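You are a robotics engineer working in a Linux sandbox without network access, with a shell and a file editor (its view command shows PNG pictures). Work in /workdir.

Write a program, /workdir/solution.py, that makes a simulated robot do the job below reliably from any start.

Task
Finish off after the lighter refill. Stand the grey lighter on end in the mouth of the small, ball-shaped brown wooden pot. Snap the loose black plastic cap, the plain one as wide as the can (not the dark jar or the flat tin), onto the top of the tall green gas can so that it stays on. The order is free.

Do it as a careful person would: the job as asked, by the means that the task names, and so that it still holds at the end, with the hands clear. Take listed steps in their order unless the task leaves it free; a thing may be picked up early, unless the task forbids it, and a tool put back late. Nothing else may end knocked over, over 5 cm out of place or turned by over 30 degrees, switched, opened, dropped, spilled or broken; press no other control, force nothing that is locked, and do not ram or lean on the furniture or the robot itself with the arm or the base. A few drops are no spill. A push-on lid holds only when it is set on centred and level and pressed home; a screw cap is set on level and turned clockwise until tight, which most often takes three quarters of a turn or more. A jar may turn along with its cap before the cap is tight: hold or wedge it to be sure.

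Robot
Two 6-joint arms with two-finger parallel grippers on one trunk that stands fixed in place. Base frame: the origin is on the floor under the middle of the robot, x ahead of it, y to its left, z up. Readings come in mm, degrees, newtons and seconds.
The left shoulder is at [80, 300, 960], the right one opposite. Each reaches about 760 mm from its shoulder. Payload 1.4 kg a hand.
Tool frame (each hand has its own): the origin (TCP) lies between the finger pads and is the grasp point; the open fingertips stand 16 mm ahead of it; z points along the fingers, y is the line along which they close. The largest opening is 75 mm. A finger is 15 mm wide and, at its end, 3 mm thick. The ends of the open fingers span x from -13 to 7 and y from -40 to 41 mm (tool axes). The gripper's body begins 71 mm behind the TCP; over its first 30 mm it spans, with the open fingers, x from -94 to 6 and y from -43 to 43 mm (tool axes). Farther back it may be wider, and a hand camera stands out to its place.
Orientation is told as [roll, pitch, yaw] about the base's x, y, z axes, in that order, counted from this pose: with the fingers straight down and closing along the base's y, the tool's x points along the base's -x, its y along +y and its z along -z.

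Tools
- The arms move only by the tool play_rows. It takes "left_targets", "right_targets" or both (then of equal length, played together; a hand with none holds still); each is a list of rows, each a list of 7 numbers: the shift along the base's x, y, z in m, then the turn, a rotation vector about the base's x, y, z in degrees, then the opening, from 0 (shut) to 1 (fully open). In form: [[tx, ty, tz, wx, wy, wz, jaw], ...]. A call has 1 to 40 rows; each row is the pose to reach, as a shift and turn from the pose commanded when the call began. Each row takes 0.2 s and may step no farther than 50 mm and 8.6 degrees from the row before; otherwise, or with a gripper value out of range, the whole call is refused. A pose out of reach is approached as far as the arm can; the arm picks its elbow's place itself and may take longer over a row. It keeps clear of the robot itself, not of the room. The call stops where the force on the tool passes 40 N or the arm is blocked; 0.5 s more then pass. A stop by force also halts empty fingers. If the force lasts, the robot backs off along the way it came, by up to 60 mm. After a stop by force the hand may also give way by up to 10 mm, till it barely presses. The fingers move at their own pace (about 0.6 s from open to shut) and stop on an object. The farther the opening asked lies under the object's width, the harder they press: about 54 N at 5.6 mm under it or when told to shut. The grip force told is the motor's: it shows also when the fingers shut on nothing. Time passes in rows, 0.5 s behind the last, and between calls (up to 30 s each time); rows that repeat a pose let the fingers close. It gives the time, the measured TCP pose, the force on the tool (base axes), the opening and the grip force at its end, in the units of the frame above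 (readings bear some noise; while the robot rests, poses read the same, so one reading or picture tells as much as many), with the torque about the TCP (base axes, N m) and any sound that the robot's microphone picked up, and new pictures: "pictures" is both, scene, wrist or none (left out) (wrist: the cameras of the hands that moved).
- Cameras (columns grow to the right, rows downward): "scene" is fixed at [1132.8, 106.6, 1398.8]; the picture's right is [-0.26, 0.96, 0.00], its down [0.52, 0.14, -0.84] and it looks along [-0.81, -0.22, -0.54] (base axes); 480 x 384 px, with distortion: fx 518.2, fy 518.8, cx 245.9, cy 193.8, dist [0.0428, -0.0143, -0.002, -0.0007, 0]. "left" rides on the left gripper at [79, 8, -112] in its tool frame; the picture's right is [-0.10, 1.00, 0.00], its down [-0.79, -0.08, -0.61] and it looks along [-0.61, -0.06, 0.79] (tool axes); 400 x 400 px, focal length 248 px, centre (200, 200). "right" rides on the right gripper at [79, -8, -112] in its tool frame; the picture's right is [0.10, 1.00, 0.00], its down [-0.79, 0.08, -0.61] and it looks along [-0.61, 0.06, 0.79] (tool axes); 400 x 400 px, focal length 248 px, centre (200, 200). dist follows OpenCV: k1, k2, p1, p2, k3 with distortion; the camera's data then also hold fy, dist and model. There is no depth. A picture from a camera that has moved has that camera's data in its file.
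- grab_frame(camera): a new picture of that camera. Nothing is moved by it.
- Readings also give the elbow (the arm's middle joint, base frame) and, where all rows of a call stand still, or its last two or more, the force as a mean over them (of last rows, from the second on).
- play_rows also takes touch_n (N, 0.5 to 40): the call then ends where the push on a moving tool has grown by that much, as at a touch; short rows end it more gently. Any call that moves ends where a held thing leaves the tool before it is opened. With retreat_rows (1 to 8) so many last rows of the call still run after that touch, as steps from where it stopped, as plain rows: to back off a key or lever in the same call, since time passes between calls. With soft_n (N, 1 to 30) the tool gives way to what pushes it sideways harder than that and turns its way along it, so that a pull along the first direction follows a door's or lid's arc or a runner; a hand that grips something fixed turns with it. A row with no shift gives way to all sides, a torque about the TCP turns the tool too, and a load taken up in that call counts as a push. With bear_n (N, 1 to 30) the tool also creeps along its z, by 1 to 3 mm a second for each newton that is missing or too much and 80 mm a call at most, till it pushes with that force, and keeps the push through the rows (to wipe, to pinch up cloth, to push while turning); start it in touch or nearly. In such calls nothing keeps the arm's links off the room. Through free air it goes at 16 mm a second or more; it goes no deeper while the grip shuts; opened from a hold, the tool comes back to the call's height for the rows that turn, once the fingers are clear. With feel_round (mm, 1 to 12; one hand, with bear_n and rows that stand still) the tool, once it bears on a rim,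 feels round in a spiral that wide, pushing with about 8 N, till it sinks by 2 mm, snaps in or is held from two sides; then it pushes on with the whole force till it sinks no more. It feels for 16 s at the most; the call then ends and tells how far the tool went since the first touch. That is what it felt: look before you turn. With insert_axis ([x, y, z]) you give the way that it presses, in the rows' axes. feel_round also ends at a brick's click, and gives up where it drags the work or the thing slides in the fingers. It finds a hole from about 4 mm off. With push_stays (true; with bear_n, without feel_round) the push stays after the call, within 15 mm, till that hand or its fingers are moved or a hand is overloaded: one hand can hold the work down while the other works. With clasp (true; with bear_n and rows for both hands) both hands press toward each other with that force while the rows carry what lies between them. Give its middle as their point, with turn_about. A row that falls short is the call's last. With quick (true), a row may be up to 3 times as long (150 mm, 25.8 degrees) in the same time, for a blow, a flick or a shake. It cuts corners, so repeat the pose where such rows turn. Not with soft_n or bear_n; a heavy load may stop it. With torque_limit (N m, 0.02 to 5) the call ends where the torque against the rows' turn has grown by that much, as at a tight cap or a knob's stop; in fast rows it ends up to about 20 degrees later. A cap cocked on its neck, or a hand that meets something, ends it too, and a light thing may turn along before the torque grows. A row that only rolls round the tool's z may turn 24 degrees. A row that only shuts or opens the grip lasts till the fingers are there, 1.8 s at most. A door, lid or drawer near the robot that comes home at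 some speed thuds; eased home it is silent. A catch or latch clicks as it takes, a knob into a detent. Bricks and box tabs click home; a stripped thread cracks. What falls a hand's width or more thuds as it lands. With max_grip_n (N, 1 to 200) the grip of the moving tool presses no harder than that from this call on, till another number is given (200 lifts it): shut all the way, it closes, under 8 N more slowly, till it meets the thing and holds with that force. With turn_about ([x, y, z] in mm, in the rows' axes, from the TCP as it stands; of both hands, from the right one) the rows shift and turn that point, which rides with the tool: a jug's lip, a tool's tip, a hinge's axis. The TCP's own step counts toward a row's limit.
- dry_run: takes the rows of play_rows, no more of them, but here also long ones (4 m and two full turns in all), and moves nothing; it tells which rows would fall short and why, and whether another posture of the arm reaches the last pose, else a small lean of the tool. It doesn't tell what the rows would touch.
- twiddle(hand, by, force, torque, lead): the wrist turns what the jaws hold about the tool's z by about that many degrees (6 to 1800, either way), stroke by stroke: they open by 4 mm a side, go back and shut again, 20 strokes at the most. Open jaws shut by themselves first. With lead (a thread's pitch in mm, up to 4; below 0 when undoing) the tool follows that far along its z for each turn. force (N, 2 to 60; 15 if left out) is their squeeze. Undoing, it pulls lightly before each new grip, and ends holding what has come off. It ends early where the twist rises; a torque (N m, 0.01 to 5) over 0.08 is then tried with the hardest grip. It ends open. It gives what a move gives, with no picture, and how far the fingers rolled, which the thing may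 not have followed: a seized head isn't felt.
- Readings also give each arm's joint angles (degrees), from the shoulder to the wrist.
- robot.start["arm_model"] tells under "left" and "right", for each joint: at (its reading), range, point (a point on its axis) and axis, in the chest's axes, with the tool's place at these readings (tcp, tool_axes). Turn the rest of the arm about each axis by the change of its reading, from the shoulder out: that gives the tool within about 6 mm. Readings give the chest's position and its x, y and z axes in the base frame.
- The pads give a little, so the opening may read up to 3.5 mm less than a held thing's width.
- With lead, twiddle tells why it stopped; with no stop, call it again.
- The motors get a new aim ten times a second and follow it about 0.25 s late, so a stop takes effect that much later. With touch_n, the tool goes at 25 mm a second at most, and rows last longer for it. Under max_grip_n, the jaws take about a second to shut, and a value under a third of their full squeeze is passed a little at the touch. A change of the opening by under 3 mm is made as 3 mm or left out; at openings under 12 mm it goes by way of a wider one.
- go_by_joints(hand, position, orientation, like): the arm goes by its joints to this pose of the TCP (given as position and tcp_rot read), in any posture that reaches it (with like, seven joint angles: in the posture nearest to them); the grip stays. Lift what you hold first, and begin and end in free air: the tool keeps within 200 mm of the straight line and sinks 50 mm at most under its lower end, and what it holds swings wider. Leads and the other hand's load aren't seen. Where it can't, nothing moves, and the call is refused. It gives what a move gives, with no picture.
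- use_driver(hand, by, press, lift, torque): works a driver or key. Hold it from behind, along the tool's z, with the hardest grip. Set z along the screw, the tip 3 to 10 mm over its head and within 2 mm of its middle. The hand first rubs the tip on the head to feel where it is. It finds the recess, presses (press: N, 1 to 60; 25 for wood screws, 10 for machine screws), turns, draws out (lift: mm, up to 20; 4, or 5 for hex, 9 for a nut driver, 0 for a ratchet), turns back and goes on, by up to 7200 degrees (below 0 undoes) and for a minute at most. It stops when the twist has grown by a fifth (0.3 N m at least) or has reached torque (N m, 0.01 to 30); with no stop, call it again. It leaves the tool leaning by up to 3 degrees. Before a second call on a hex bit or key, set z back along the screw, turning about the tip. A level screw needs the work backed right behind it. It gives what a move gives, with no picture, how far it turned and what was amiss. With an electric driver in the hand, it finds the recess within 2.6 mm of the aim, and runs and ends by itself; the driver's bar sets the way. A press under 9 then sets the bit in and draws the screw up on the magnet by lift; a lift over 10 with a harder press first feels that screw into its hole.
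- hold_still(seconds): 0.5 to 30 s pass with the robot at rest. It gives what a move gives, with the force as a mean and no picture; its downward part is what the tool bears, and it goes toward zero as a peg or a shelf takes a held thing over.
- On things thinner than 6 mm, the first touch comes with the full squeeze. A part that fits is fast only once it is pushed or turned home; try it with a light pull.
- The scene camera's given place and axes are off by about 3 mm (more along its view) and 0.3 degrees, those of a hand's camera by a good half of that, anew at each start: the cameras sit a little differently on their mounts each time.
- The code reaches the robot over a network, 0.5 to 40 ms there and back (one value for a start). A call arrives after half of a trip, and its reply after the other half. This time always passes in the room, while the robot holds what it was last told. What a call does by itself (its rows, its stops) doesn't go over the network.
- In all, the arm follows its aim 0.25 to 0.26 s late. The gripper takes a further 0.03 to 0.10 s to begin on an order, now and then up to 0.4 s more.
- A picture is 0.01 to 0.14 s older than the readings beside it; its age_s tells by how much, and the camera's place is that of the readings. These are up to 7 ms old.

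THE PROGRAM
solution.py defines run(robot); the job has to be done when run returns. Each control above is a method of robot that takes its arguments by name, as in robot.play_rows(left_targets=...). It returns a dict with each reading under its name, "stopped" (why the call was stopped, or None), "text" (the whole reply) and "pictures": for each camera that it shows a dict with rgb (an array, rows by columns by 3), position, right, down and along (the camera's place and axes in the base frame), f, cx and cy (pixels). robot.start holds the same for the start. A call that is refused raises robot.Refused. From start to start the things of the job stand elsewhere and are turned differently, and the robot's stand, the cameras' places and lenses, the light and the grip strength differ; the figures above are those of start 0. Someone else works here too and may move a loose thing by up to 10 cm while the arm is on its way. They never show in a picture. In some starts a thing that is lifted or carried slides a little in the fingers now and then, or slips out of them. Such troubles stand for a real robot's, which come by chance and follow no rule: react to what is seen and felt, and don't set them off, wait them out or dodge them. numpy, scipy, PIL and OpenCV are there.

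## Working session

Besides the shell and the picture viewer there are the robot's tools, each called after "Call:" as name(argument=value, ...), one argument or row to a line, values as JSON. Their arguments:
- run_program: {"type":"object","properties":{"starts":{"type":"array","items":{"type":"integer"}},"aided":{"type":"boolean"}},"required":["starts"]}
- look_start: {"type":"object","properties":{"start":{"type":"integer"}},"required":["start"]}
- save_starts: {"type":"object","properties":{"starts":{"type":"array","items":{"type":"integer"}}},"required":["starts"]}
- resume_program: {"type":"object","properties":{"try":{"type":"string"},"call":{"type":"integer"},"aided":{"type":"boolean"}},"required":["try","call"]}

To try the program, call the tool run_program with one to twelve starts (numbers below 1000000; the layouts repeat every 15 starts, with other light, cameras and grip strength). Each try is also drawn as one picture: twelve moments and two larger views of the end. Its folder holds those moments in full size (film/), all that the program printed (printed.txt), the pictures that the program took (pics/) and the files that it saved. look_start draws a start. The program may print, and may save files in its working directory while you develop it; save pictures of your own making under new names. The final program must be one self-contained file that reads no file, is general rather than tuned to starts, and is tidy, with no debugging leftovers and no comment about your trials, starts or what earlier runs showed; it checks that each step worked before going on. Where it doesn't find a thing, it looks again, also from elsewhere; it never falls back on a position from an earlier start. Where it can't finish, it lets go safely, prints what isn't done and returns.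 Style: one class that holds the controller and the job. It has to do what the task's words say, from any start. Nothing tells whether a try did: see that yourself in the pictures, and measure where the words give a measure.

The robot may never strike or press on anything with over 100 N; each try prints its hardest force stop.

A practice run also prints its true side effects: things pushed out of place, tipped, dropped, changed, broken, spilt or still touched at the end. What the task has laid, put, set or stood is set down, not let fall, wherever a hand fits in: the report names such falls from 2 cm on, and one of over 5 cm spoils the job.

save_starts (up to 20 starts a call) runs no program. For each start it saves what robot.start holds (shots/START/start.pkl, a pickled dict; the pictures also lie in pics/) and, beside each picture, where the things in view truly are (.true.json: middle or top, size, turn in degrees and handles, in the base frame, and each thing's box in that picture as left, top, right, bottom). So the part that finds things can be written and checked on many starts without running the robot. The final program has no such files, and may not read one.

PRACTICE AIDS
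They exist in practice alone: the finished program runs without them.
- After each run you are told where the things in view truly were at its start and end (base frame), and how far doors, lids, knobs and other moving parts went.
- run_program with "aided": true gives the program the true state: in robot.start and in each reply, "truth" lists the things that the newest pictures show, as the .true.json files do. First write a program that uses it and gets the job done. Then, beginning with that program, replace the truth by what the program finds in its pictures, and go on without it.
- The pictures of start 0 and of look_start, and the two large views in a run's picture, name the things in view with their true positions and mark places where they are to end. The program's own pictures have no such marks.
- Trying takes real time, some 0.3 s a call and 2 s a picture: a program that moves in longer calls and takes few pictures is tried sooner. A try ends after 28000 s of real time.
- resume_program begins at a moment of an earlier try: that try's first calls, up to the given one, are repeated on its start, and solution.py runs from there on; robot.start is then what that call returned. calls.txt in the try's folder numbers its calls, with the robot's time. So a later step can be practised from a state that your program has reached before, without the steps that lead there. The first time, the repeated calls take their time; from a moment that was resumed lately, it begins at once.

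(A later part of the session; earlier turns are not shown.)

Call:
run_program(
  starts=[995307,316524,594995,651029,592893,534937,12544,902462,303538,39728,886006,450015],
)

```text
start 995307: the program ran to its end; ended at 157 s after 98 calls; force stops 0; side effects: none; picture: runs/042_start995307/film.png
truly, at the start (base frame, mm): pocket lighter middle [478.0, 45.0, 768.0], turned -85.0 degrees; small wooden pot middle [710.0, -154.0, 784.0], turned 13.0 degrees; butane can middle [499.0, 113.0, 857.0], turned -75.0 degrees; square file middle [433.0, 267.0, 763.0], turned -65.0 degrees; mechanical pencil middle [499.0, 219.0, 764.0], turned -48.0 degrees; steel micro spatula middle [465.0, 155.0, 762.0], turned 6.0 degrees; stubby screwdriver middle [562.0, 221.0, 770.0], turned 14.0 degrees; ballpoint pen middle [566.0, 215.0, 765.0], turned -94.0 degrees; clipper lever middle [604.0, 291.0, 767.0], turned to -0.0 degrees (shut 0.0, open 360.0); nail clipper middle [605.0, 293.0, 765.0], turned -109.0 degrees; brass spacer middle [618.0, 331.0, 764.0], turned 16.0 degrees; thick filling nozzle middle [450.0, 78.0, 767.0], turned 0.0 degrees; chewing gum pack middle [617.0, 234.0, 764.0], turned -39.0 degrees; splitter lead middle [580.0, 142.0, 764.0]; splitter lead middle [588.0, 138.0, 764.0]; splitter socket middle [552.0, 97.0, 765.0], turned 82.0 degrees
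truly, at the end (base frame, mm): pocket lighter middle [710.0, -157.0, 804.0], turned -72.0 degrees; small wooden pot middle [710.0, -154.0, 784.0], turned 13.0 degrees; butane can middle [499.0, 113.0, 857.0], turned -75.0 degrees; can cap middle [499.0, 113.0, 959.0], turned 14.0 degrees; square file middle [433.0, 267.0, 763.0], turned -65.0 degrees; mechanical pencil middle [499.0, 219.0, 764.0], turned -48.0 degrees; stubby screwdriver middle [562.0, 221.0, 770.0], turned 14.0 degrees; ballpoint pen middle [566.0, 215.0, 765.0], turned -94.0 degrees; clipper lever middle [604.0, 291.0, 767.0], turned to -0.0 degrees (shut 0.0, open 360.0); splitter lead middle [580.0, 142.0, 764.0]; nail clipper middle [605.0, 293.0, 765.0], turned -109.0 degrees; splitter socket middle [552.0, 97.0, 765.0], turned 82.0 degrees; paper tissue strip middle [484.0, 28.0, 762.0], its own corners [[443.0, -143.0, 760.0], [538.0, -134.0, 760.0], [545.0, 195.0, 771.0], [441.0, 179.0, 763.0]], 100% lying open; splitter lead middle [588.0, 138.0, 764.0]; chewing gum pack middle [617.0, 234.0, 764.0], turned -39.0 degrees; splitter socket middle [565.0, 95.0, 765.0], turned 88.0 degrees
truly, parts that move: clipper lever turns from 0 (shut) to 360 (open) degrees: -0 at the start, -0 to -0 on the way, -0 at the end; gas lever slides from 0 (shut) to 3 (open) mm: -0 at the start, -0 to -0 on the way, -0 at the end; torch button slides from 0 (shut) to 2 (open) mm: -0 at the start, -0 to -0 on the way, -0 at the end; valve stem slides from 0 (shut) to 2 (open) mm: -0 at the start, -0 to -0 on the way, -0 at the end; upper ear cup turns from 0 (shut) to 60 (open) degrees: -0 at the start, -0 to -0 on the way, -0 at the end

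start 316524: the program ran to its end; ended at 168 s after 100 calls; force stops 0; side effects: none; picture: runs/042_start316524/film.png
truly, at the start (base frame, mm): pocket lighter middle [478.0, 45.0, 768.0], turned -85.0 degrees; small wooden pot middle [572.0, -202.0, 784.0], turned -33.0 degrees; butane can middle [499.0, 113.0, 857.0], turned -75.0 degrees; square file middle [433.0, 267.0, 763.0], turned -65.0 degrees; mechanical pencil middle [499.0, 219.0, 764.0], turned -48.0 degrees; steel micro spatula middle [465.0, 155.0, 762.0], turned 6.0 degrees; stubby screwdriver middle [562.0, 221.0, 770.0], turned 14.0 degrees; ballpoint pen middle [566.0, 215.0, 765.0], turned -94.0 degrees; clipper lever middle [604.0, 291.0, 767.0], turned to -0.0 degrees (shut 0.0, open 360.0); nail clipper middle [605.0, 293.0, 765.0], turned -109.0 degrees; brass spacer middle [618.0, 331.0, 764.0], turned 16.0 degrees; thick filling nozzle middle [450.0, 78.0, 767.0], turned 0.0 degrees; chewing gum pack middle [617.0, 234.0, 764.0], turned -39.0 degrees; splitter lead middle [580.0, 142.0, 764.0]; splitter lead middle [588.0, 138.0, 764.0]; splitter socket middle [552.0, 97.0, 765.0], turned 82.0 degrees
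truly, at the end (base frame, mm): pocket lighter middle [572.0, -202.0, 804.0], turned -77.0 degrees; small wooden pot middle [572.0, -202.0, 784.0], turned -33.0 degrees; butane can middle [499.0, 112.0, 857.0], turned -75.0 degrees; can cap middle [499.0, 112.0, 959.0], turned 9.0 degrees; square file middle [433.0, 267.0, 763.0], turned -65.0 degrees; mechanical pencil middle [499.0, 219.0, 764.0], turned -48.0 degrees; spark wheel middle [573.0, -204.0, 843.0], turned to 0.0 degrees (shut 0.0, open 360.0); stubby screwdriver middle [562.0, 221.0, 770.0], turned 14.0 degrees; ballpoint pen middle [566.0, 215.0, 765.0], turned -94.0 degrees; clipper lever middle [604.0, 291.0, 767.0], turned to -0.0 degrees (shut 0.0, open 360.0); splitter lead middle [580.0, 142.0, 764.0]; nail clipper middle [605.0, 293.0, 765.0], turned -109.0 degrees; splitter socket middle [552.0, 97.0, 765.0], turned 82.0 degrees; paper tissue strip middle [480.0, 26.0, 761.0], its own corners [[427.0, -143.0, 760.0], [523.0, -143.0, 760.0], [545.0, 195.0, 771.0], [441.0, 179.0, 763.0]], 100% lying open; splitter lead middle [588.0, 138.0, 764.0]; chewing gum pack middle [617.0, 234.0, 764.0], turned -39.0 degrees
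truly, parts that move: clipper lever turns from 0 (shut) to 360 (open) degrees: -0 at the start, -0 to -0 on the way, -0 at the end; gas lever slides from 0 (shut) to 3 (open) mm: -0 at the start, -0 to 0.1 on the way, -0 at the end; torch button slides from 0 (shut) to 2 (open) mm: -0 at the start, -0 to -0 on the way, -0 at the end; spark wheel turns from 0 (shut) to 360 (open) degrees: 0 at the start, 0 to 0 on the way, 0 at the end; valve stem slides from 0 (shut) to 2 (open) mm: -0 at the start, -0 to -0 on the way, -0 at the end

start 594995: the program ran to its end; ended at 164 s after 109 calls; force stops 0; side effects: none; picture: runs/042_start594995/film.png
truly, at the start (base frame, mm): pocket lighter middle [478.0, 45.0, 768.0], turned -85.0 degrees; small wooden pot middle [723.0, -156.0, 784.0], turned -59.0 degrees; butane can middle [499.0, 113.0, 857.0], turned -75.0 degrees; square file middle [433.0, 267.0, 763.0], turned -65.0 degrees; mechanical pencil middle [499.0, 219.0, 764.0], turned -48.0 degrees; steel micro spatula middle [465.0, 155.0, 762.0], turned 6.0 degrees; stubby screwdriver middle [562.0, 221.0, 770.0], turned 14.0 degrees; ballpoint pen middle [566.0, 215.0, 765.0], turned -94.0 degrees; clipper lever middle [604.0, 291.0, 767.0], turned to -0.0 degrees (shut 0.0, open 360.0); nail clipper middle [605.0, 293.0, 765.0], turned -109.0 degrees; brass spacer middle [618.0, 331.0, 764.0], turned 16.0 degrees; thick filling nozzle middle [450.0, 78.0, 767.0], turned 0.0 degrees; chewing gum pack middle [617.0, 234.0, 764.0], turned -39.0 degrees; splitter lead middle [580.0, 142.0, 764.0]; splitter lead middle [588.0, 138.0, 764.0]; splitter socket middle [552.0, 97.0, 765.0], turned 82.0 degrees
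truly, at the end (base frame, mm): pocket lighter middle [723.0, -156.0, 805.0], turned -67.0 degrees; small wooden pot middle [723.0, -156.0, 784.0], turned -59.0 degrees; butane can middle [500.0, 112.0, 857.0], turned -75.0 degrees; can cap middle [500.0, 112.0, 959.0], turned 10.0 degrees; square file middle [433.0, 267.0, 763.0], turned -65.0 degrees; mechanical pencil middle [499.0, 219.0, 764.0], turned -48.0 degrees; stubby screwdriver middle [562.0, 221.0, 770.0], turned 14.0 degrees; ballpoint pen middle [566.0, 215.0, 765.0], turned -94.0 degrees; clipper lever middle [604.0, 291.0, 767.0], turned to -0.0 degrees (shut 0.0, open 360.0); nail clipper middle [605.0, 293.0, 765.0], turned -109.0 degrees; splitter lead middle [580.0, 142.0, 764.0]; splitter socket middle [552.0, 97.0, 765.0], turned 82.0 degrees; paper tissue strip middle [480.0, 26.0, 761.0], its own corners [[427.0, -143.0, 760.0], [523.0, -143.0, 760.0], [545.0, 195.0, 771.0], [441.0, 179.0, 763.0]], 100% lying open; splitter lead middle [588.0, 138.0, 764.0]; chewing gum pack middle [617.0, 234.0, 764.0], turned -39.0 degrees; splitter socket middle [565.0, 95.0, 765.0], turned 88.0 degrees
truly, parts that move: clipper lever turns from 0 (shut) to 360 (open) degrees: -0 at the start, -0 to -0 on the way, -0 at the end; gas lever slides from 0 (shut) to 3 (open) mm: -0 at the start, -0 to -0 on the way, -0 at the end; valve stem slides from 0 (shut) to 2 (open) mm: -0 at the start, -0 to -0 on the way, -0 at the end; torch button slides from 0 (shut) to 2 (open) mm: -0 at the start, -0 to -0 on the way, -0 at the end

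start 651029: the program ran to its end; ended at 162 s after 95 calls; force stops 0; side effects: none; picture: runs/042_start651029/film.png
truly, at the start (base frame, mm): pocket lighter middle [478.0, -5.0, 768.0], turned -85.0 degrees; small wooden pot middle [590.0, -236.0, 784.0], turned -103.0 degrees; butane can middle [499.0, 63.0, 857.0], turned -75.0 degrees; square file middle [433.0, 217.0, 763.0], turned -65.0 degrees; mechanical pencil middle [499.0, 169.0, 764.0], turned -48.0 degrees; steel micro spatula middle [465.0, 105.0, 762.0], turned 6.0 degrees; push pin middle [488.0, -47.0, 765.0], turned 76.0 degrees; stubby screwdriver middle [562.0, 171.0, 770.0], turned 14.0 degrees; can cap middle [600.0, -100.0, 778.0], turned 0.0 degrees; ballpoint pen middle [566.0, 165.0, 765.0], turned -94.0 degrees; paper tissue strip middle [480.0, -24.0, 761.0], its own corners [[427.0, -193.0, 760.0], [523.0, -193.0, 760.0], [545.0, 145.0, 771.0], [441.0, 129.0, 763.0]], 100% lying open; clipper lever middle [604.0, 241.0, 767.0], turned to -0.0 degrees (shut 0.0, open 360.0); nail clipper middle [605.0, 243.0, 765.0], turned -109.0 degrees; thick filling nozzle middle [450.0, 28.0, 767.0], turned 0.0 degrees; brass spacer middle [618.0, 281.0, 764.0], turned 16.0 degrees; chewing gum pack middle [617.0, 184.0, 764.0], turned -39.0 degrees
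truly, at the end (base frame, mm): pocket lighter middle [591.0, -236.0, 804.0], turned -73.0 degrees; small wooden pot middle [590.0, -236.0, 784.0], turned -103.0 degrees; butane can middle [500.0, 62.0, 857.0], turned -75.0 degrees; can cap middle [500.0, 62.0, 959.0], turned -14.0 degrees; mechanical pencil middle [499.0, 169.0, 764.0], turned -48.0 degrees; spark wheel middle [591.0, -239.0, 843.0], turned to 0.0 degrees (shut 0.0, open 360.0); gas lever middle [593.0, -245.0, 838.0], slid to -0.0 (shut 0.0, open 3.0); stubby screwdriver middle [562.0, 171.0, 770.0], turned 14.0 degrees; ballpoint pen middle [566.0, 165.0, 765.0], turned -94.0 degrees; thick filling nozzle middle [451.0, 28.0, 767.0], turned 0.0 degrees; clipper lever middle [604.0, 241.0, 767.0], turned to -0.0 degrees (shut 0.0, open 360.0); push pin middle [488.0, -46.0, 765.0], turned 76.0 degrees; nail clipper middle [605.0, 243.0, 765.0], turned -109.0 degrees; brass spacer middle [618.0, 281.0, 764.0], turned 16.0 degrees; chewing gum pack middle [617.0, 184.0, 764.0], turned -39.0 degrees; paper tissue strip middle [480.0, -24.0, 761.0], its own corners [[427.0, -193.0, 760.0], [523.0, -193.0, 760.0], [545.0, 145.0, 773.0], [441.0, 129.0, 763.0]], 100% lying open
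truly, parts that move: clipper lever turns from 0 (shut) to 360 (open) degrees: -0 at the start, -0 to -0 on the way, -0 at the end; torch button slides from 0 (shut) to 2 (open) mm: -0 at the start, -0 to -0 on the way, -0 at the end; gas lever slides from 0 (shut) to 3 (open) mm: -0 at the start, -0 to -0 on the way, -0 at the end; spark wheel turns from 0 (shut) to 360 (open) degrees: 0 at the start, 0 to 0 on the way, 0 at the end; valve stem slides from 0 (shut) to 2 (open) mm: -0 at the start, -0 to -0 on the way, -0 at the end

start 592893: the program ran to its end; ended at 162 s after 93 calls; force stops 0; side effects: none; picture: runs/042_start592893/film.png
truly, at the start (base frame, mm): pocket lighter middle [478.0, 45.0, 768.0], turned -85.0 degrees; small wooden pot middle [635.0, -175.0, 784.0], turned -178.0 degrees; butane can middle [499.0, 113.0, 857.0], turned -75.0 degrees; square file middle [433.0, 267.0, 763.0], turned -65.0 degrees; mechanical pencil middle [499.0, 219.0, 764.0], turned -48.0 degrees; steel micro spatula middle [465.0, 155.0, 762.0], turned 6.0 degrees; stubby screwdriver middle [562.0, 221.0, 770.0], turned 14.0 degrees; ballpoint pen middle [566.0, 215.0, 765.0], turned -94.0 degrees; clipper lever middle [604.0, 291.0, 767.0], turned to -0.0 degrees (shut 0.0, open 360.0); nail clipper middle [605.0, 293.0, 765.0], turned -109.0 degrees; brass spacer middle [618.0, 331.0, 764.0], turned 16.0 degrees; thick filling nozzle middle [450.0, 78.0, 767.0], turned 0.0 degrees; chewing gum pack middle [617.0, 234.0, 764.0], turned -39.0 degrees; splitter lead middle [580.0, 142.0, 764.0]; splitter lead middle [588.0, 138.0, 764.0]; splitter socket middle [552.0, 97.0, 765.0], turned 82.0 degrees
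truly, at the end (base frame, mm): pocket lighter middle [634.0, -176.0, 804.0], turned -74.0 degrees; small wooden pot middle [635.0, -175.0, 784.0], turned -178.0 degrees; butane can middle [499.0, 112.0, 857.0], turned -75.0 degrees; can cap middle [499.0, 112.0, 959.0], turned 10.0 degrees; square file middle [433.0, 267.0, 763.0], turned -65.0 degrees; mechanical pencil middle [499.0, 219.0, 764.0], turned -48.0 degrees; stubby screwdriver middle [562.0, 221.0, 770.0], turned 14.0 degrees; ballpoint pen middle [566.0, 215.0, 765.0], turned -94.0 degrees; clipper lever middle [604.0, 291.0, 767.0], turned to -0.0 degrees (shut 0.0, open 360.0); spark wheel middle [635.0, -178.0, 843.0], turned to 0.0 degrees (shut 0.0, open 360.0); splitter lead middle [580.0, 142.0, 764.0]; nail clipper middle [605.0, 293.0, 765.0], turned -109.0 degrees; splitter socket middle [552.0, 97.0, 765.0], turned 82.0 degrees; gas lever middle [636.0, -185.0, 838.0], slid to -0.0 (shut 0.0, open 3.0); paper tissue strip middle [480.0, 26.0, 761.0], its own corners [[427.0, -143.0, 760.0], [522.0, -143.0, 760.0], [545.0, 195.0, 771.0], [441.0, 179.0, 763.0]], 100% lying open; splitter lead middle [588.0, 138.0, 764.0]
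truly, parts that move: clipper lever turns from 0 (shut) to 360 (open) degrees: -0 at the start, -0 to -0 on the way, -0 at the end; gas lever slides from 0 (shut) to 3 (open) mm: -0 at the start, -0 to -0 on the way, -0 at the end; torch button slides from 0 (shut) to 2 (open) mm: -0 at the start, -0 to -0 on the way, -0 at the end; spark wheel turns from 0 (shut) to 360 (open) degrees: 0 at the start, 0 to 0 on the way, 0 at the end; valve stem slides from 0 (shut) to 2 (open) mm: -0 at the start, -0 to -0 on the way, -0 at the end
Setback: the right arm cannot reach.

start 534937: the program ran to its end; ended at 157 s after 91 calls; force stops 0; side effects: none; picture: runs/042_start534937/film.png
truly, at the start (base frame, mm): pocket lighter middle [478.0, 45.0, 768.0], turned -85.0 degrees; small wooden pot middle [647.0, -277.0, 784.0], turned -46.0 degrees; butane can middle [499.0, 113.0, 857.0], turned -75.0 degrees; square file middle [433.0, 267.0, 763.0], turned -65.0 degrees; mechanical pencil middle [499.0, 219.0, 764.0], turned -48.0 degrees; steel micro spatula middle [465.0, 155.0, 762.0], turned 6.0 degrees; stubby screwdriver middle [562.0, 221.0, 770.0], turned 14.0 degrees; ballpoint pen middle [566.0, 215.0, 765.0], turned -94.0 degrees; clipper lever middle [604.0, 291.0, 767.0], turned to -0.0 degrees (shut 0.0, open 360.0); nail clipper middle [605.0, 293.0, 765.0], turned -109.0 degrees; brass spacer middle [618.0, 331.0, 764.0], turned 16.0 degrees; thick filling nozzle middle [450.0, 78.0, 767.0], turned 0.0 degrees; chewing gum pack middle [617.0, 234.0, 764.0], turned -39.0 degrees; splitter lead middle [580.0, 142.0, 764.0]; splitter lead middle [588.0, 138.0, 764.0]; splitter socket middle [552.0, 97.0, 765.0], turned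 82.0 degrees
truly, at the end (base frame, mm): pocket lighter middle [649.0, -277.0, 804.0], turned -80.0 degrees; small wooden pot middle [647.0, -277.0, 784.0], turned -46.0 degrees; butane can middle [499.0, 113.0, 857.0], turned -75.0 degrees; can cap middle [499.0, 113.0, 959.0], turned 14.0 degrees; square file middle [433.0, 267.0, 763.0], turned -65.0 degrees; mechanical pencil middle [499.0, 219.0, 764.0], turned -48.0 degrees; stubby screwdriver middle [562.0, 221.0, 770.0], turned 14.0 degrees; ballpoint pen middle [566.0, 215.0, 765.0], turned -94.0 degrees; clipper lever middle [604.0, 291.0, 767.0], turned to -0.0 degrees (shut 0.0, open 360.0); nail clipper middle [605.0, 293.0, 765.0], turned -109.0 degrees; splitter lead middle [580.0, 142.0, 764.0]; spark wheel middle [649.0, -279.0, 843.0], turned to 0.0 degrees (shut 0.0, open 360.0); splitter socket middle [552.0, 97.0, 765.0], turned 82.0 degrees; paper tissue strip middle [482.0, 28.0, 762.0], its own corners [[436.0, -142.0, 760.0], [532.0, -137.0, 760.0], [545.0, 195.0, 772.0], [441.0, 179.0, 762.0]], 100% lying open; splitter lead middle [588.0, 138.0, 764.0]; chewing gum pack middle [617.0, 234.0, 764.0], turned -39.0 degrees
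truly, parts that move: clipper lever turns from 0 (shut) to 360 (open) degrees: -0 at the start, -0 to -0 on the way, -0 at the end; gas lever slides from 0 (shut) to 3 (open) mm: -0 at the start, -0 to -0 on the way, -0 at the end; spark wheel turns from 0 (shut) to 360 (open) degrees: 0 at the start, 0 to 0 on the way, 0 at the end; valve stem slides from 0 (shut) to 2 (open) mm: -0 at the start, -0 to -0 on the way, -0 at the end; torch button slides from 0 (shut) to 2 (open) mm: -0 at the start, -0 to -0 on the way, -0 at the end

start 12544: the program ran to its end; ended at 171 s after 100 calls; force stops 0; side effects: none; picture: runs/042_start12544/film.png
truly, at the start (base frame, mm): pocket lighter middle [478.0, 45.0, 768.0], turned -85.0 degrees; small wooden pot middle [501.0, -195.0, 784.0], turned -97.0 degrees; butane can middle [499.0, 113.0, 857.0], turned -75.0 degrees; square file middle [433.0, 267.0, 763.0], turned -65.0 degrees; mechanical pencil middle [499.0, 219.0, 764.0], turned -48.0 degrees; steel micro spatula middle [465.0, 155.0, 762.0], turned 6.0 degrees; stubby screwdriver middle [562.0, 221.0, 770.0], turned 14.0 degrees; ballpoint pen middle [566.0, 215.0, 765.0], turned -94.0 degrees; clipper lever middle [604.0, 291.0, 767.0], turned to -0.0 degrees (shut 0.0, open 360.0); nail clipper middle [605.0, 293.0, 765.0], turned -109.0 degrees; brass spacer middle [618.0, 331.0, 764.0], turned 16.0 degrees; thick filling nozzle middle [450.0, 78.0, 767.0], turned 0.0 degrees; chewing gum pack middle [617.0, 234.0, 764.0], turned -39.0 degrees; splitter socket middle [552.0, 97.0, 765.0], turned 82.0 degrees; smoked box lid middle [682.0, 311.0, 863.0], turned to -0.0 degrees (shut 0.0, open 110.0); splitter plug middle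 [629.0, 174.0, 765.0], turned 34.0 degrees
truly, at the end (base frame, mm): pocket lighter middle [503.0, -195.0, 804.0], turned -74.0 degrees; small wooden pot middle [501.0, -195.0, 784.0], turned -97.0 degrees; butane can middle [499.0, 113.0, 857.0], turned -75.0 degrees; spark wheel middle [503.0, -198.0, 843.0], turned to 0.0 degrees (shut 0.0, open 360.0); can cap middle [499.0, 112.0, 959.0], turned 10.0 degrees; square file middle [433.0, 267.0, 763.0], turned -65.0 degrees; mechanical pencil middle [499.0, 219.0, 764.0], turned -48.0 degrees; stubby screwdriver middle [562.0, 221.0, 770.0], turned 14.0 degrees; ballpoint pen middle [566.0, 215.0, 765.0], turned -94.0 degrees; clipper lever middle [604.0, 291.0, 767.0], turned to -0.0 degrees (shut 0.0, open 360.0); splitter lead middle [580.0, 142.0, 764.0]; splitter socket middle [552.0, 97.0, 765.0], turned 82.0 degrees; paper tissue strip middle [480.0, 26.0, 761.0], its own corners [[427.0, -143.0, 760.0], [523.0, -143.0, 760.0], [545.0, 195.0, 771.0], [441.0, 179.0, 763.0]], 100% lying open; nail clipper middle [605.0, 293.0, 765.0], turned -109.0 degrees; splitter lead middle [588.0, 138.0, 764.0]; chewing gum pack middle [617.0, 234.0, 764.0], turned -39.0 degrees
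truly, parts that move: clipper lever turns from 0 (shut) to 360 (open) degrees: -0 at the start, -0 to -0 on the way, -0 at the end; smoked box lid turns from 0 (shut) to 110 (open) degrees: -0 at the start, -0 to -0 on the way, -0 at the end; gas lever slides from 0 (shut) to 3 (open) mm: -0 at the start, -0 to -0 on the way, -0 at the end; spark wheel turns from 0 (shut) to 360 (open) degrees: 0 at the start, 0 to 0 on the way, 0 at the end; valve stem slides from 0 (shut) to 2 (open) mm: -0 at the start, -0 to -0 on the way, -0 at the end; torch button slides from 0 (shut) to 2 (open) mm: -0 at the start, -0 to -0 on the way, -0 at the end

start 902462: the program ran to its end; ended at 170 s after 98 calls; force stops 0; side effects: none; picture: runs/042_start902462/film.png
truly, at the start (base frame, mm): pocket lighter middle [478.0, -5.0, 768.0], turned -85.0 degrees; small wooden pot middle [581.0, -265.0, 784.0], turned 71.0 degrees; butane can middle [499.0, 63.0, 857.0], turned -75.0 degrees; square file middle [433.0, 217.0, 763.0], turned -65.0 degrees; mechanical pencil middle [499.0, 169.0, 764.0], turned -48.0 degrees; steel micro spatula middle [465.0, 105.0, 762.0], turned 6.0 degrees; push pin middle [488.0, -47.0, 765.0], turned 76.0 degrees; stubby screwdriver middle [562.0, 171.0, 770.0], turned 14.0 degrees; can cap middle [600.0, -100.0, 778.0], turned 0.0 degrees; paper tissue strip middle [480.0, -24.0, 761.0], its own corners [[427.0, -193.0, 760.0], [523.0, -193.0, 760.0], [545.0, 145.0, 771.0], [441.0, 129.0, 763.0]], 100% lying open; ballpoint pen middle [566.0, 165.0, 765.0], turned -94.0 degrees; clipper lever middle [604.0, 241.0, 767.0], turned to -0.0 degrees (shut 0.0, open 360.0); nail clipper middle [605.0, 243.0, 765.0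], turned -109.0 degrees; thick filling nozzle middle [450.0, 28.0, 767.0], turned 0.0 degrees; brass spacer middle [618.0, 281.0, 764.0], turned 16.0 degrees; chewing gum pack middle [617.0, 184.0, 764.0], turned -39.0 degrees
truly, at the end (base frame, mm): pocket lighter middle [581.0, -265.0, 804.0], turned -82.0 degrees; small wooden pot middle [581.0, -265.0, 784.0], turned 71.0 degrees; butane can middle [500.0, 62.0, 857.0], turned -75.0 degrees; square file middle [433.0, 217.0, 763.0], turned -65.0 degrees; can cap middle [500.0, 62.0, 959.0], turned -9.0 degrees; spark wheel middle [581.0, -267.0, 843.0], turned to 0.0 degrees (shut 0.0, open 360.0); mechanical pencil middle [499.0, 169.0, 764.0], turned -48.0 degrees; gas lever middle [582.0, -273.0, 838.0], slid to -0.0 (shut 0.0, open 3.0); stubby screwdriver middle [562.0, 171.0, 770.0], turned 14.0 degrees; ballpoint pen middle [566.0, 165.0, 765.0], turned -94.0 degrees; thick filling nozzle middle [450.0, 28.0, 767.0], turned -1.0 degrees; push pin middle [488.0, -46.0, 765.0], turned 77.0 degrees; clipper lever middle [604.0, 241.0, 767.0], turned to -0.0 degrees (shut 0.0, open 360.0); nail clipper middle [605.0, 243.0, 765.0], turned -109.0 degrees; brass spacer middle [618.0, 281.0, 764.0], turned 16.0 degrees; paper tissue strip middle [480.0, -24.0, 761.0], its own corners [[427.0, -193.0, 760.0], [523.0, -193.0, 760.0], [545.0, 145.0, 771.0], [441.0, 129.0, 763.0]], 100% lying open
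truly, parts that move: clipper lever turns from 0 (shut) to 360 (open) degrees: -0 at the start, -0 to -0 on the way, -0 at the end; torch button slides from 0 (shut) to 2 (open) mm: -0 at the start, -0 to -0 on the way, -0 at the end; gas lever slides from 0 (shut) to 3 (open) mm: -0 at the start, -0 to -0 on the way, -0 at the end; spark wheel turns from 0 (shut) to 360 (open) degrees: 0 at the start, 0 to 0 on the way, 0 at the end; valve stem slides from 0 (shut) to 2 (open) mm: -0 at the start, -0 to -0 on the way, -0 at the end
Setback: the way to the cap is blocked.

start 303538: the program ran to its end; ended at 169 s after 102 calls; force stops 0; side effects: none; picture: runs/042_start303538/film.png
truly, at the start (base frame, mm): pocket lighter middle [528.0, 95.0, 768.0], turned -85.0 degrees; small wooden pot middle [636.0, -224.0, 784.0], turned 173.0 degrees; butane can middle [549.0, 163.0, 857.0], turned -75.0 degrees; square file middle [483.0, 317.0, 763.0], turned -65.0 degrees; mechanical pencil middle [549.0, 269.0, 764.0], turned -48.0 degrees; stubby screwdriver middle [612.0, 271.0, 770.0], turned 14.0 degrees; thick filling nozzle middle [500.0, 128.0, 767.0], turned 0.0 degrees; ballpoint pen middle [616.0, 265.0, 765.0], turned -94.0 degrees; paper tissue strip middle [530.0, 76.0, 761.0], its own corners [[477.0, -93.0, 760.0], [573.0, -93.0, 760.0], [595.0, 245.0, 771.0], [491.0, 229.0, 763.0]], 100% lying open; splitter lead middle [630.0, 192.0, 764.0]; splitter socket middle [602.0, 147.0, 765.0], turned 82.0 degrees; clipper lever middle [654.0, 341.0, 767.0], turned to -0.0 degrees (shut 0.0, open 360.0); nail clipper middle [655.0, 343.0, 765.0], turned -109.0 degrees; splitter lead middle [638.0, 188.0, 764.0]; splitter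 socket middle [615.0, 145.0, 765.0], turned 88.0 degrees; chewing gum pack middle [667.0, 284.0, 764.0], turned -39.0 degrees
truly, at the end (base frame, mm): pocket lighter middle [637.0, -224.0, 804.0], turned -78.0 degrees; small wooden pot middle [636.0, -224.0, 784.0], turned 173.0 degrees; butane can middle [548.0, 162.0, 857.0], turned -75.0 degrees; can cap middle [548.0, 162.0, 959.0], turned 12.0 degrees; square file middle [483.0, 317.0, 763.0], turned -65.0 degrees; mechanical pencil middle [549.0, 269.0, 764.0], turned -48.0 degrees; spark wheel middle [638.0, -226.0, 843.0], turned to 0.0 degrees (shut 0.0, open 360.0); stubby screwdriver middle [612.0, 271.0, 770.0], turned 14.0 degrees; paper tissue strip middle [532.0, 77.0, 762.0], its own corners [[485.0, -93.0, 760.0], [581.0, -88.0, 760.0], [595.0, 245.0, 771.0], [491.0, 229.0, 763.0]], 100% lying open; ballpoint pen middle [616.0, 265.0, 765.0], turned -94.0 degrees; push pin middle [540.0, 58.0, 765.0], turned 81.0 degrees; splitter socket middle [602.0, 147.0, 765.0], turned 82.0 degrees; splitter lead middle [630.0, 192.0, 764.0]; splitter socket middle [615.0, 145.0, 765.0], turned 88.0 degrees; splitter lead middle [638.0, 188.0, 764.0]; thin gold ring middle [633.0, 168.0, 762.0], turned 19.0 degrees
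truly, parts that move: clipper lever turns from 0 (shut) to 360 (open) degrees: -0 at the start, -0 to -0 on the way, -0 at the end; gas lever slides from 0 (shut) to 3 (open) mm: -0 at the start, -0 to -0 on the way, -0 at the end; spark wheel turns from 0 (shut) to 360 (open) degrees: 0 at the start, 0 to 0 on the way, 0 at the end; valve stem slides from 0 (shut) to 2 (open) mm: -0 at the start, -0 to -0 on the way, -0 at the end

start 39728: the program ran to its end; ended at 157 s after 92 calls; force stops 0; side effects: none; picture: runs/042_start39728/film.png
truly, at the start (base frame, mm): pocket lighter middle [478.0, 45.0, 768.0], turned -85.0 degrees; small wooden pot middle [653.0, -243.0, 784.0], turned -151.0 degrees; butane can middle [499.0, 113.0, 857.0], turned -75.0 degrees; square file middle [433.0, 267.0, 763.0], turned -65.0 degrees; mechanical pencil middle [499.0, 219.0, 764.0], turned -48.0 degrees; steel micro spatula middle [465.0, 155.0, 762.0], turned 6.0 degrees; stubby screwdriver middle [562.0, 221.0, 770.0], turned 14.0 degrees; ballpoint pen middle [566.0, 215.0, 765.0], turned -94.0 degrees; clipper lever middle [604.0, 291.0, 767.0], turned to -0.0 degrees (shut 0.0, open 360.0); nail clipper middle [605.0, 293.0, 765.0], turned -109.0 degrees; brass spacer middle [618.0, 331.0, 764.0], turned 16.0 degrees; thick filling nozzle middle [450.0, 78.0, 767.0], turned 0.0 degrees; chewing gum pack middle [617.0, 234.0, 764.0], turned -39.0 degrees; splitter lead middle [580.0, 142.0, 764.0]; splitter socket middle [552.0, 97.0, 765.0], turned 82.0 degrees; smoked box lid middle [682.0, 311.0, 863.0], turned to -0.0 degrees (shut 0.0, open 110.0)
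truly, at the end (base frame, mm): pocket lighter middle [653.0, -242.0, 804.0], turned -81.0 degrees; small wooden pot middle [653.0, -243.0, 784.0], turned -151.0 degrees; butane can middle [499.0, 113.0, 857.0], turned -75.0 degrees; can cap middle [499.0, 113.0, 959.0], turned 13.0 degrees; square file middle [433.0, 267.0, 763.0], turned -65.0 degrees; mechanical pencil middle [499.0, 219.0, 764.0], turned -48.0 degrees; stubby screwdriver middle [562.0, 221.0, 770.0], turned 14.0 degrees; ballpoint pen middle [566.0, 215.0, 765.0], turned -94.0 degrees; clipper lever middle [604.0, 291.0, 767.0], turned to -0.0 degrees (shut 0.0, open 360.0); splitter lead middle [580.0, 142.0, 764.0]; splitter socket middle [552.0, 97.0, 765.0], turned 82.0 degrees; paper tissue strip middle [481.0, 26.0, 761.0], its own corners [[429.0, -144.0, 760.0], [525.0, -143.0, 760.0], [545.0, 195.0, 771.0], [441.0, 179.0, 763.0]], 100% lying open; nail clipper middle [605.0, 293.0, 765.0], turned -109.0 degrees; splitter lead middle [588.0, 138.0, 764.0]; chewing gum pack middle [617.0, 234.0, 764.0], turned -39.0 degrees; splitter socket middle [565.0, 95.0, 765.0], turned 88.0 degrees
truly, parts that move: clipper lever turns from 0 (shut) to 360 (open) degrees: -0 at the start, -0 to -0 on the way, -0 at the end; smoked box lid turns from 0 (shut) to 110 (open) degrees: -0 at the start, -0 to -0 on the way, -0 at the end; valve stem slides from 0 (shut) to 2 (open) mm: -0 at the start, -0 to -0 on the way, -0 at the end; gas lever slides from 0 (shut) to 3 (open) mm: -0 at the start, -0 to -0 on the way, -0 at the end; torch button slides from 0 (shut) to 2 (open) mm: -0 at the start, -0 to -0 on the way, -0 at the end; upper ear cup turns from 0 (shut) to 60 (open) degrees: -0 at the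 start, -0 to -0 on the way, -0 at the end

start 886006: the program ran to its end; ended at 156 s after 85 calls; force stops 0; side effects: none; picture: runs/042_start886006/film.png
truly, at the start (base frame, mm): pocket lighter middle [478.0, 45.0, 768.0], turned -85.0 degrees; small wooden pot middle [586.0, -285.0, 784.0], turned -130.0 degrees; butane can middle [499.0, 113.0, 857.0], turned -75.0 degrees; square file middle [433.0, 267.0, 763.0], turned -65.0 degrees; mechanical pencil middle [499.0, 219.0, 764.0], turned -48.0 degrees; steel micro spatula middle [465.0, 155.0, 762.0], turned 6.0 degrees; stubby screwdriver middle [562.0, 221.0, 770.0], turned 14.0 degrees; ballpoint pen middle [566.0, 215.0, 765.0], turned -94.0 degrees; clipper lever middle [604.0, 291.0, 767.0], turned to -0.0 degrees (shut 0.0, open 360.0); nail clipper middle [605.0, 293.0, 765.0], turned -109.0 degrees; brass spacer middle [618.0, 331.0, 764.0], turned 16.0 degrees; thick filling nozzle middle [450.0, 78.0, 767.0], turned 0.0 degrees; chewing gum pack middle [617.0, 234.0, 764.0], turned -39.0 degrees; splitter lead middle [580.0, 142.0, 764.0]; splitter lead middle [588.0, 138.0, 764.0]; splitter socket middle [552.0, 97.0, 765.0], turned 82.0 degrees
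truly, at the end (base frame, mm): pocket lighter middle [587.0, -285.0, 804.0], turned -78.0 degrees; small wooden pot middle [586.0, -285.0, 784.0], turned -130.0 degrees; butane can middle [499.0, 112.0, 857.0], turned -75.0 degrees; can cap middle [499.0, 112.0, 959.0], turned 10.0 degrees; mechanical pencil middle [499.0, 219.0, 764.0], turned -48.0 degrees; stubby screwdriver middle [562.0, 221.0, 770.0], turned 14.0 degrees; ballpoint pen middle [566.0, 215.0, 765.0], turned -94.0 degrees; clipper lever middle [604.0, 291.0, 767.0], turned to -0.0 degrees (shut 0.0, open 360.0); nail clipper middle [605.0, 293.0, 765.0], turned -109.0 degrees; splitter lead middle [580.0, 142.0, 764.0]; splitter socket middle [552.0, 97.0, 765.0], turned 82.0 degrees; paper tissue strip middle [480.0, 26.0, 761.0], its own corners [[427.0, -143.0, 760.0], [523.0, -143.0, 760.0], [545.0, 195.0, 771.0], [441.0, 179.0, 763.0]], 100% lying open; splitter lead middle [588.0, 138.0, 764.0]; chewing gum pack middle [617.0, 234.0, 764.0], turned -39.0 degrees; splitter socket middle [565.0, 95.0, 765.0], turned 88.0 degrees; thin gold ring middle [583.0, 118.0, 762.0], turned 19.0 degrees
truly, parts that move: clipper lever turns from 0 (shut) to 360 (open) degrees: -0 at the start, -0 to -0 on the way, -0 at the end; valve stem slides from 0 (shut) to 2 (open) mm: -0 at the start, -0 to -0 on the way, -0 at the end; gas lever slides from 0 (shut) to 3 (open) mm: -0 at the start, -0 to -0 on the way, -0 at the end; spark wheel turns from 0 (shut) to 360 (open) degrees: 0 at the start, 0 to 0 on the way, 0 at the end; torch button slides from 0 (shut) to 2 (open) mm: -0 at the start, -0 to -0 on the way, -0 at the end

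start 450015: the program ran to its end; ended at 149 s after 75 calls; force stops 0; side effects: butane can tipped; push pin on the floor; screwdriver was pushed out of place; butane can was pushed out of place; tissue strip was pushed out of place; picture: runs/042_start450015/film.png
truly, at the start (base frame, mm): pocket lighter middle [528.0, 45.0, 768.0], turned -85.0 degrees; small wooden pot middle [569.0, -249.0, 784.0], turned 132.0 degrees; butane can middle [549.0, 113.0, 857.0], turned -75.0 degrees; square file middle [483.0, 267.0, 763.0], turned -65.0 degrees; mechanical pencil middle [549.0, 219.0, 764.0], turned -48.0 degrees; steel micro spatula middle [515.0, 155.0, 762.0], turned 6.0 degrees; stubby screwdriver middle [612.0, 221.0, 770.0], turned 14.0 degrees; ballpoint pen middle [616.0, 215.0, 765.0], turned -94.0 degrees; thick filling nozzle middle [500.0, 78.0, 767.0], turned 0.0 degrees; clipper lever middle [654.0, 291.0, 767.0], turned to -0.0 degrees (shut 0.0, open 360.0); nail clipper middle [655.0, 293.0, 765.0], turned -109.0 degrees; chewing gum pack middle [667.0, 234.0, 764.0], turned -39.0 degrees; paper tissue strip middle [530.0, 26.0, 761.0], its own corners [[477.0, -143.0, 760.0], [573.0, -143.0, 760.0], [595.0, 195.0, 771.0], [491.0, 179.0, 763.0]], 100% lying open; splitter socket middle [615.0, 95.0, 765.0], turned 88.0 degrees; splitter plug middle [679.0, 174.0, 765.0], turned 34.0 degrees; smoked box lid middle [732.0, 311.0, 863.0], turned to -0.0 degrees (shut 0.0, open 110.0)
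truly, at the end (base frame, mm): pocket lighter middle [570.0, -248.0, 804.0], turned -81.0 degrees; small wooden pot middle [569.0, -249.0, 784.0], turned 132.0 degrees; butane can middle [611.0, 220.0, 787.0], turned -154.0 degrees; square file middle [483.0, 267.0, 763.0], turned -65.0 degrees; paper tissue strip middle [548.0, -158.0, 767.0], its own corners [[479.0, -152.0, 760.0], [545.0, -222.0, 760.0], [630.0, -86.0, 761.0], [524.0, -77.0, 761.0]], 53% lying open; mechanical pencil middle [549.0, 219.0, 764.0], turned -48.0 degrees; thick filling nozzle middle [573.0, -79.0, 764.0], turned -139.0 degrees; splitter socket middle [602.0, 97.0, 765.0], turned 82.0 degrees; clipper lever middle [659.0, 291.0, 767.0], turned to -0.0 degrees (shut 0.0, open 360.0); splitter socket middle [614.0, 96.0, 766.0], turned 86.0 degrees; nail clipper middle [659.0, 293.0, 765.0], turned -102.0 degrees; thin gold ring middle [633.0, 118.0, 762.0], turned 19.0 degrees; chewing gum pack middle [672.0, 235.0, 764.0], turned -42.0 degrees; can cap middle [639.0, -50.0, 778.0], turned 1.0 degrees; splitter plug middle [679.0, 174.0, 765.0], turned 35.0 degrees; gold cluster ring middle [649.0, 108.0, 763.0], turned 53.0 degrees
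truly, parts that move: clipper lever turns from 0 (shut) to 360 (open) degrees: -0 at the start, -0 to -0 on the way, -0 at the end; smoked box lid turns from 0 (shut) to 110 (open) degrees: -0 at the start, -0 to -0 on the way, -0 at the end; gas lever slides from 0 (shut) to 3 (open) mm: -0 at the start, -0 to -0 on the way, -0 at the end; torch button slides from 0 (shut) to 2 (open) mm: -0 at the start, -0 to -0 on the way, -0 at the end; spark wheel turns from 0 (shut) to 360 (open) degrees: 0 at the start, 0 to 0 on the way, 0 at the end; upper ear cup turns from 0 (shut) to 60 (open) degrees: -0 at the start, -0 to -0 on the way, -0 at the end
Setback: the can is not where it was.
Setback: the left arm cannot reach.
Setback: the left arm cannot reach.
Setback: the left arm cannot reach.
Setback: the left arm cannot reach.
Setback: the left arm cannot reach.
Setback: the left arm cannot reach.
Not done: the cap is not snapped onto the can.
```

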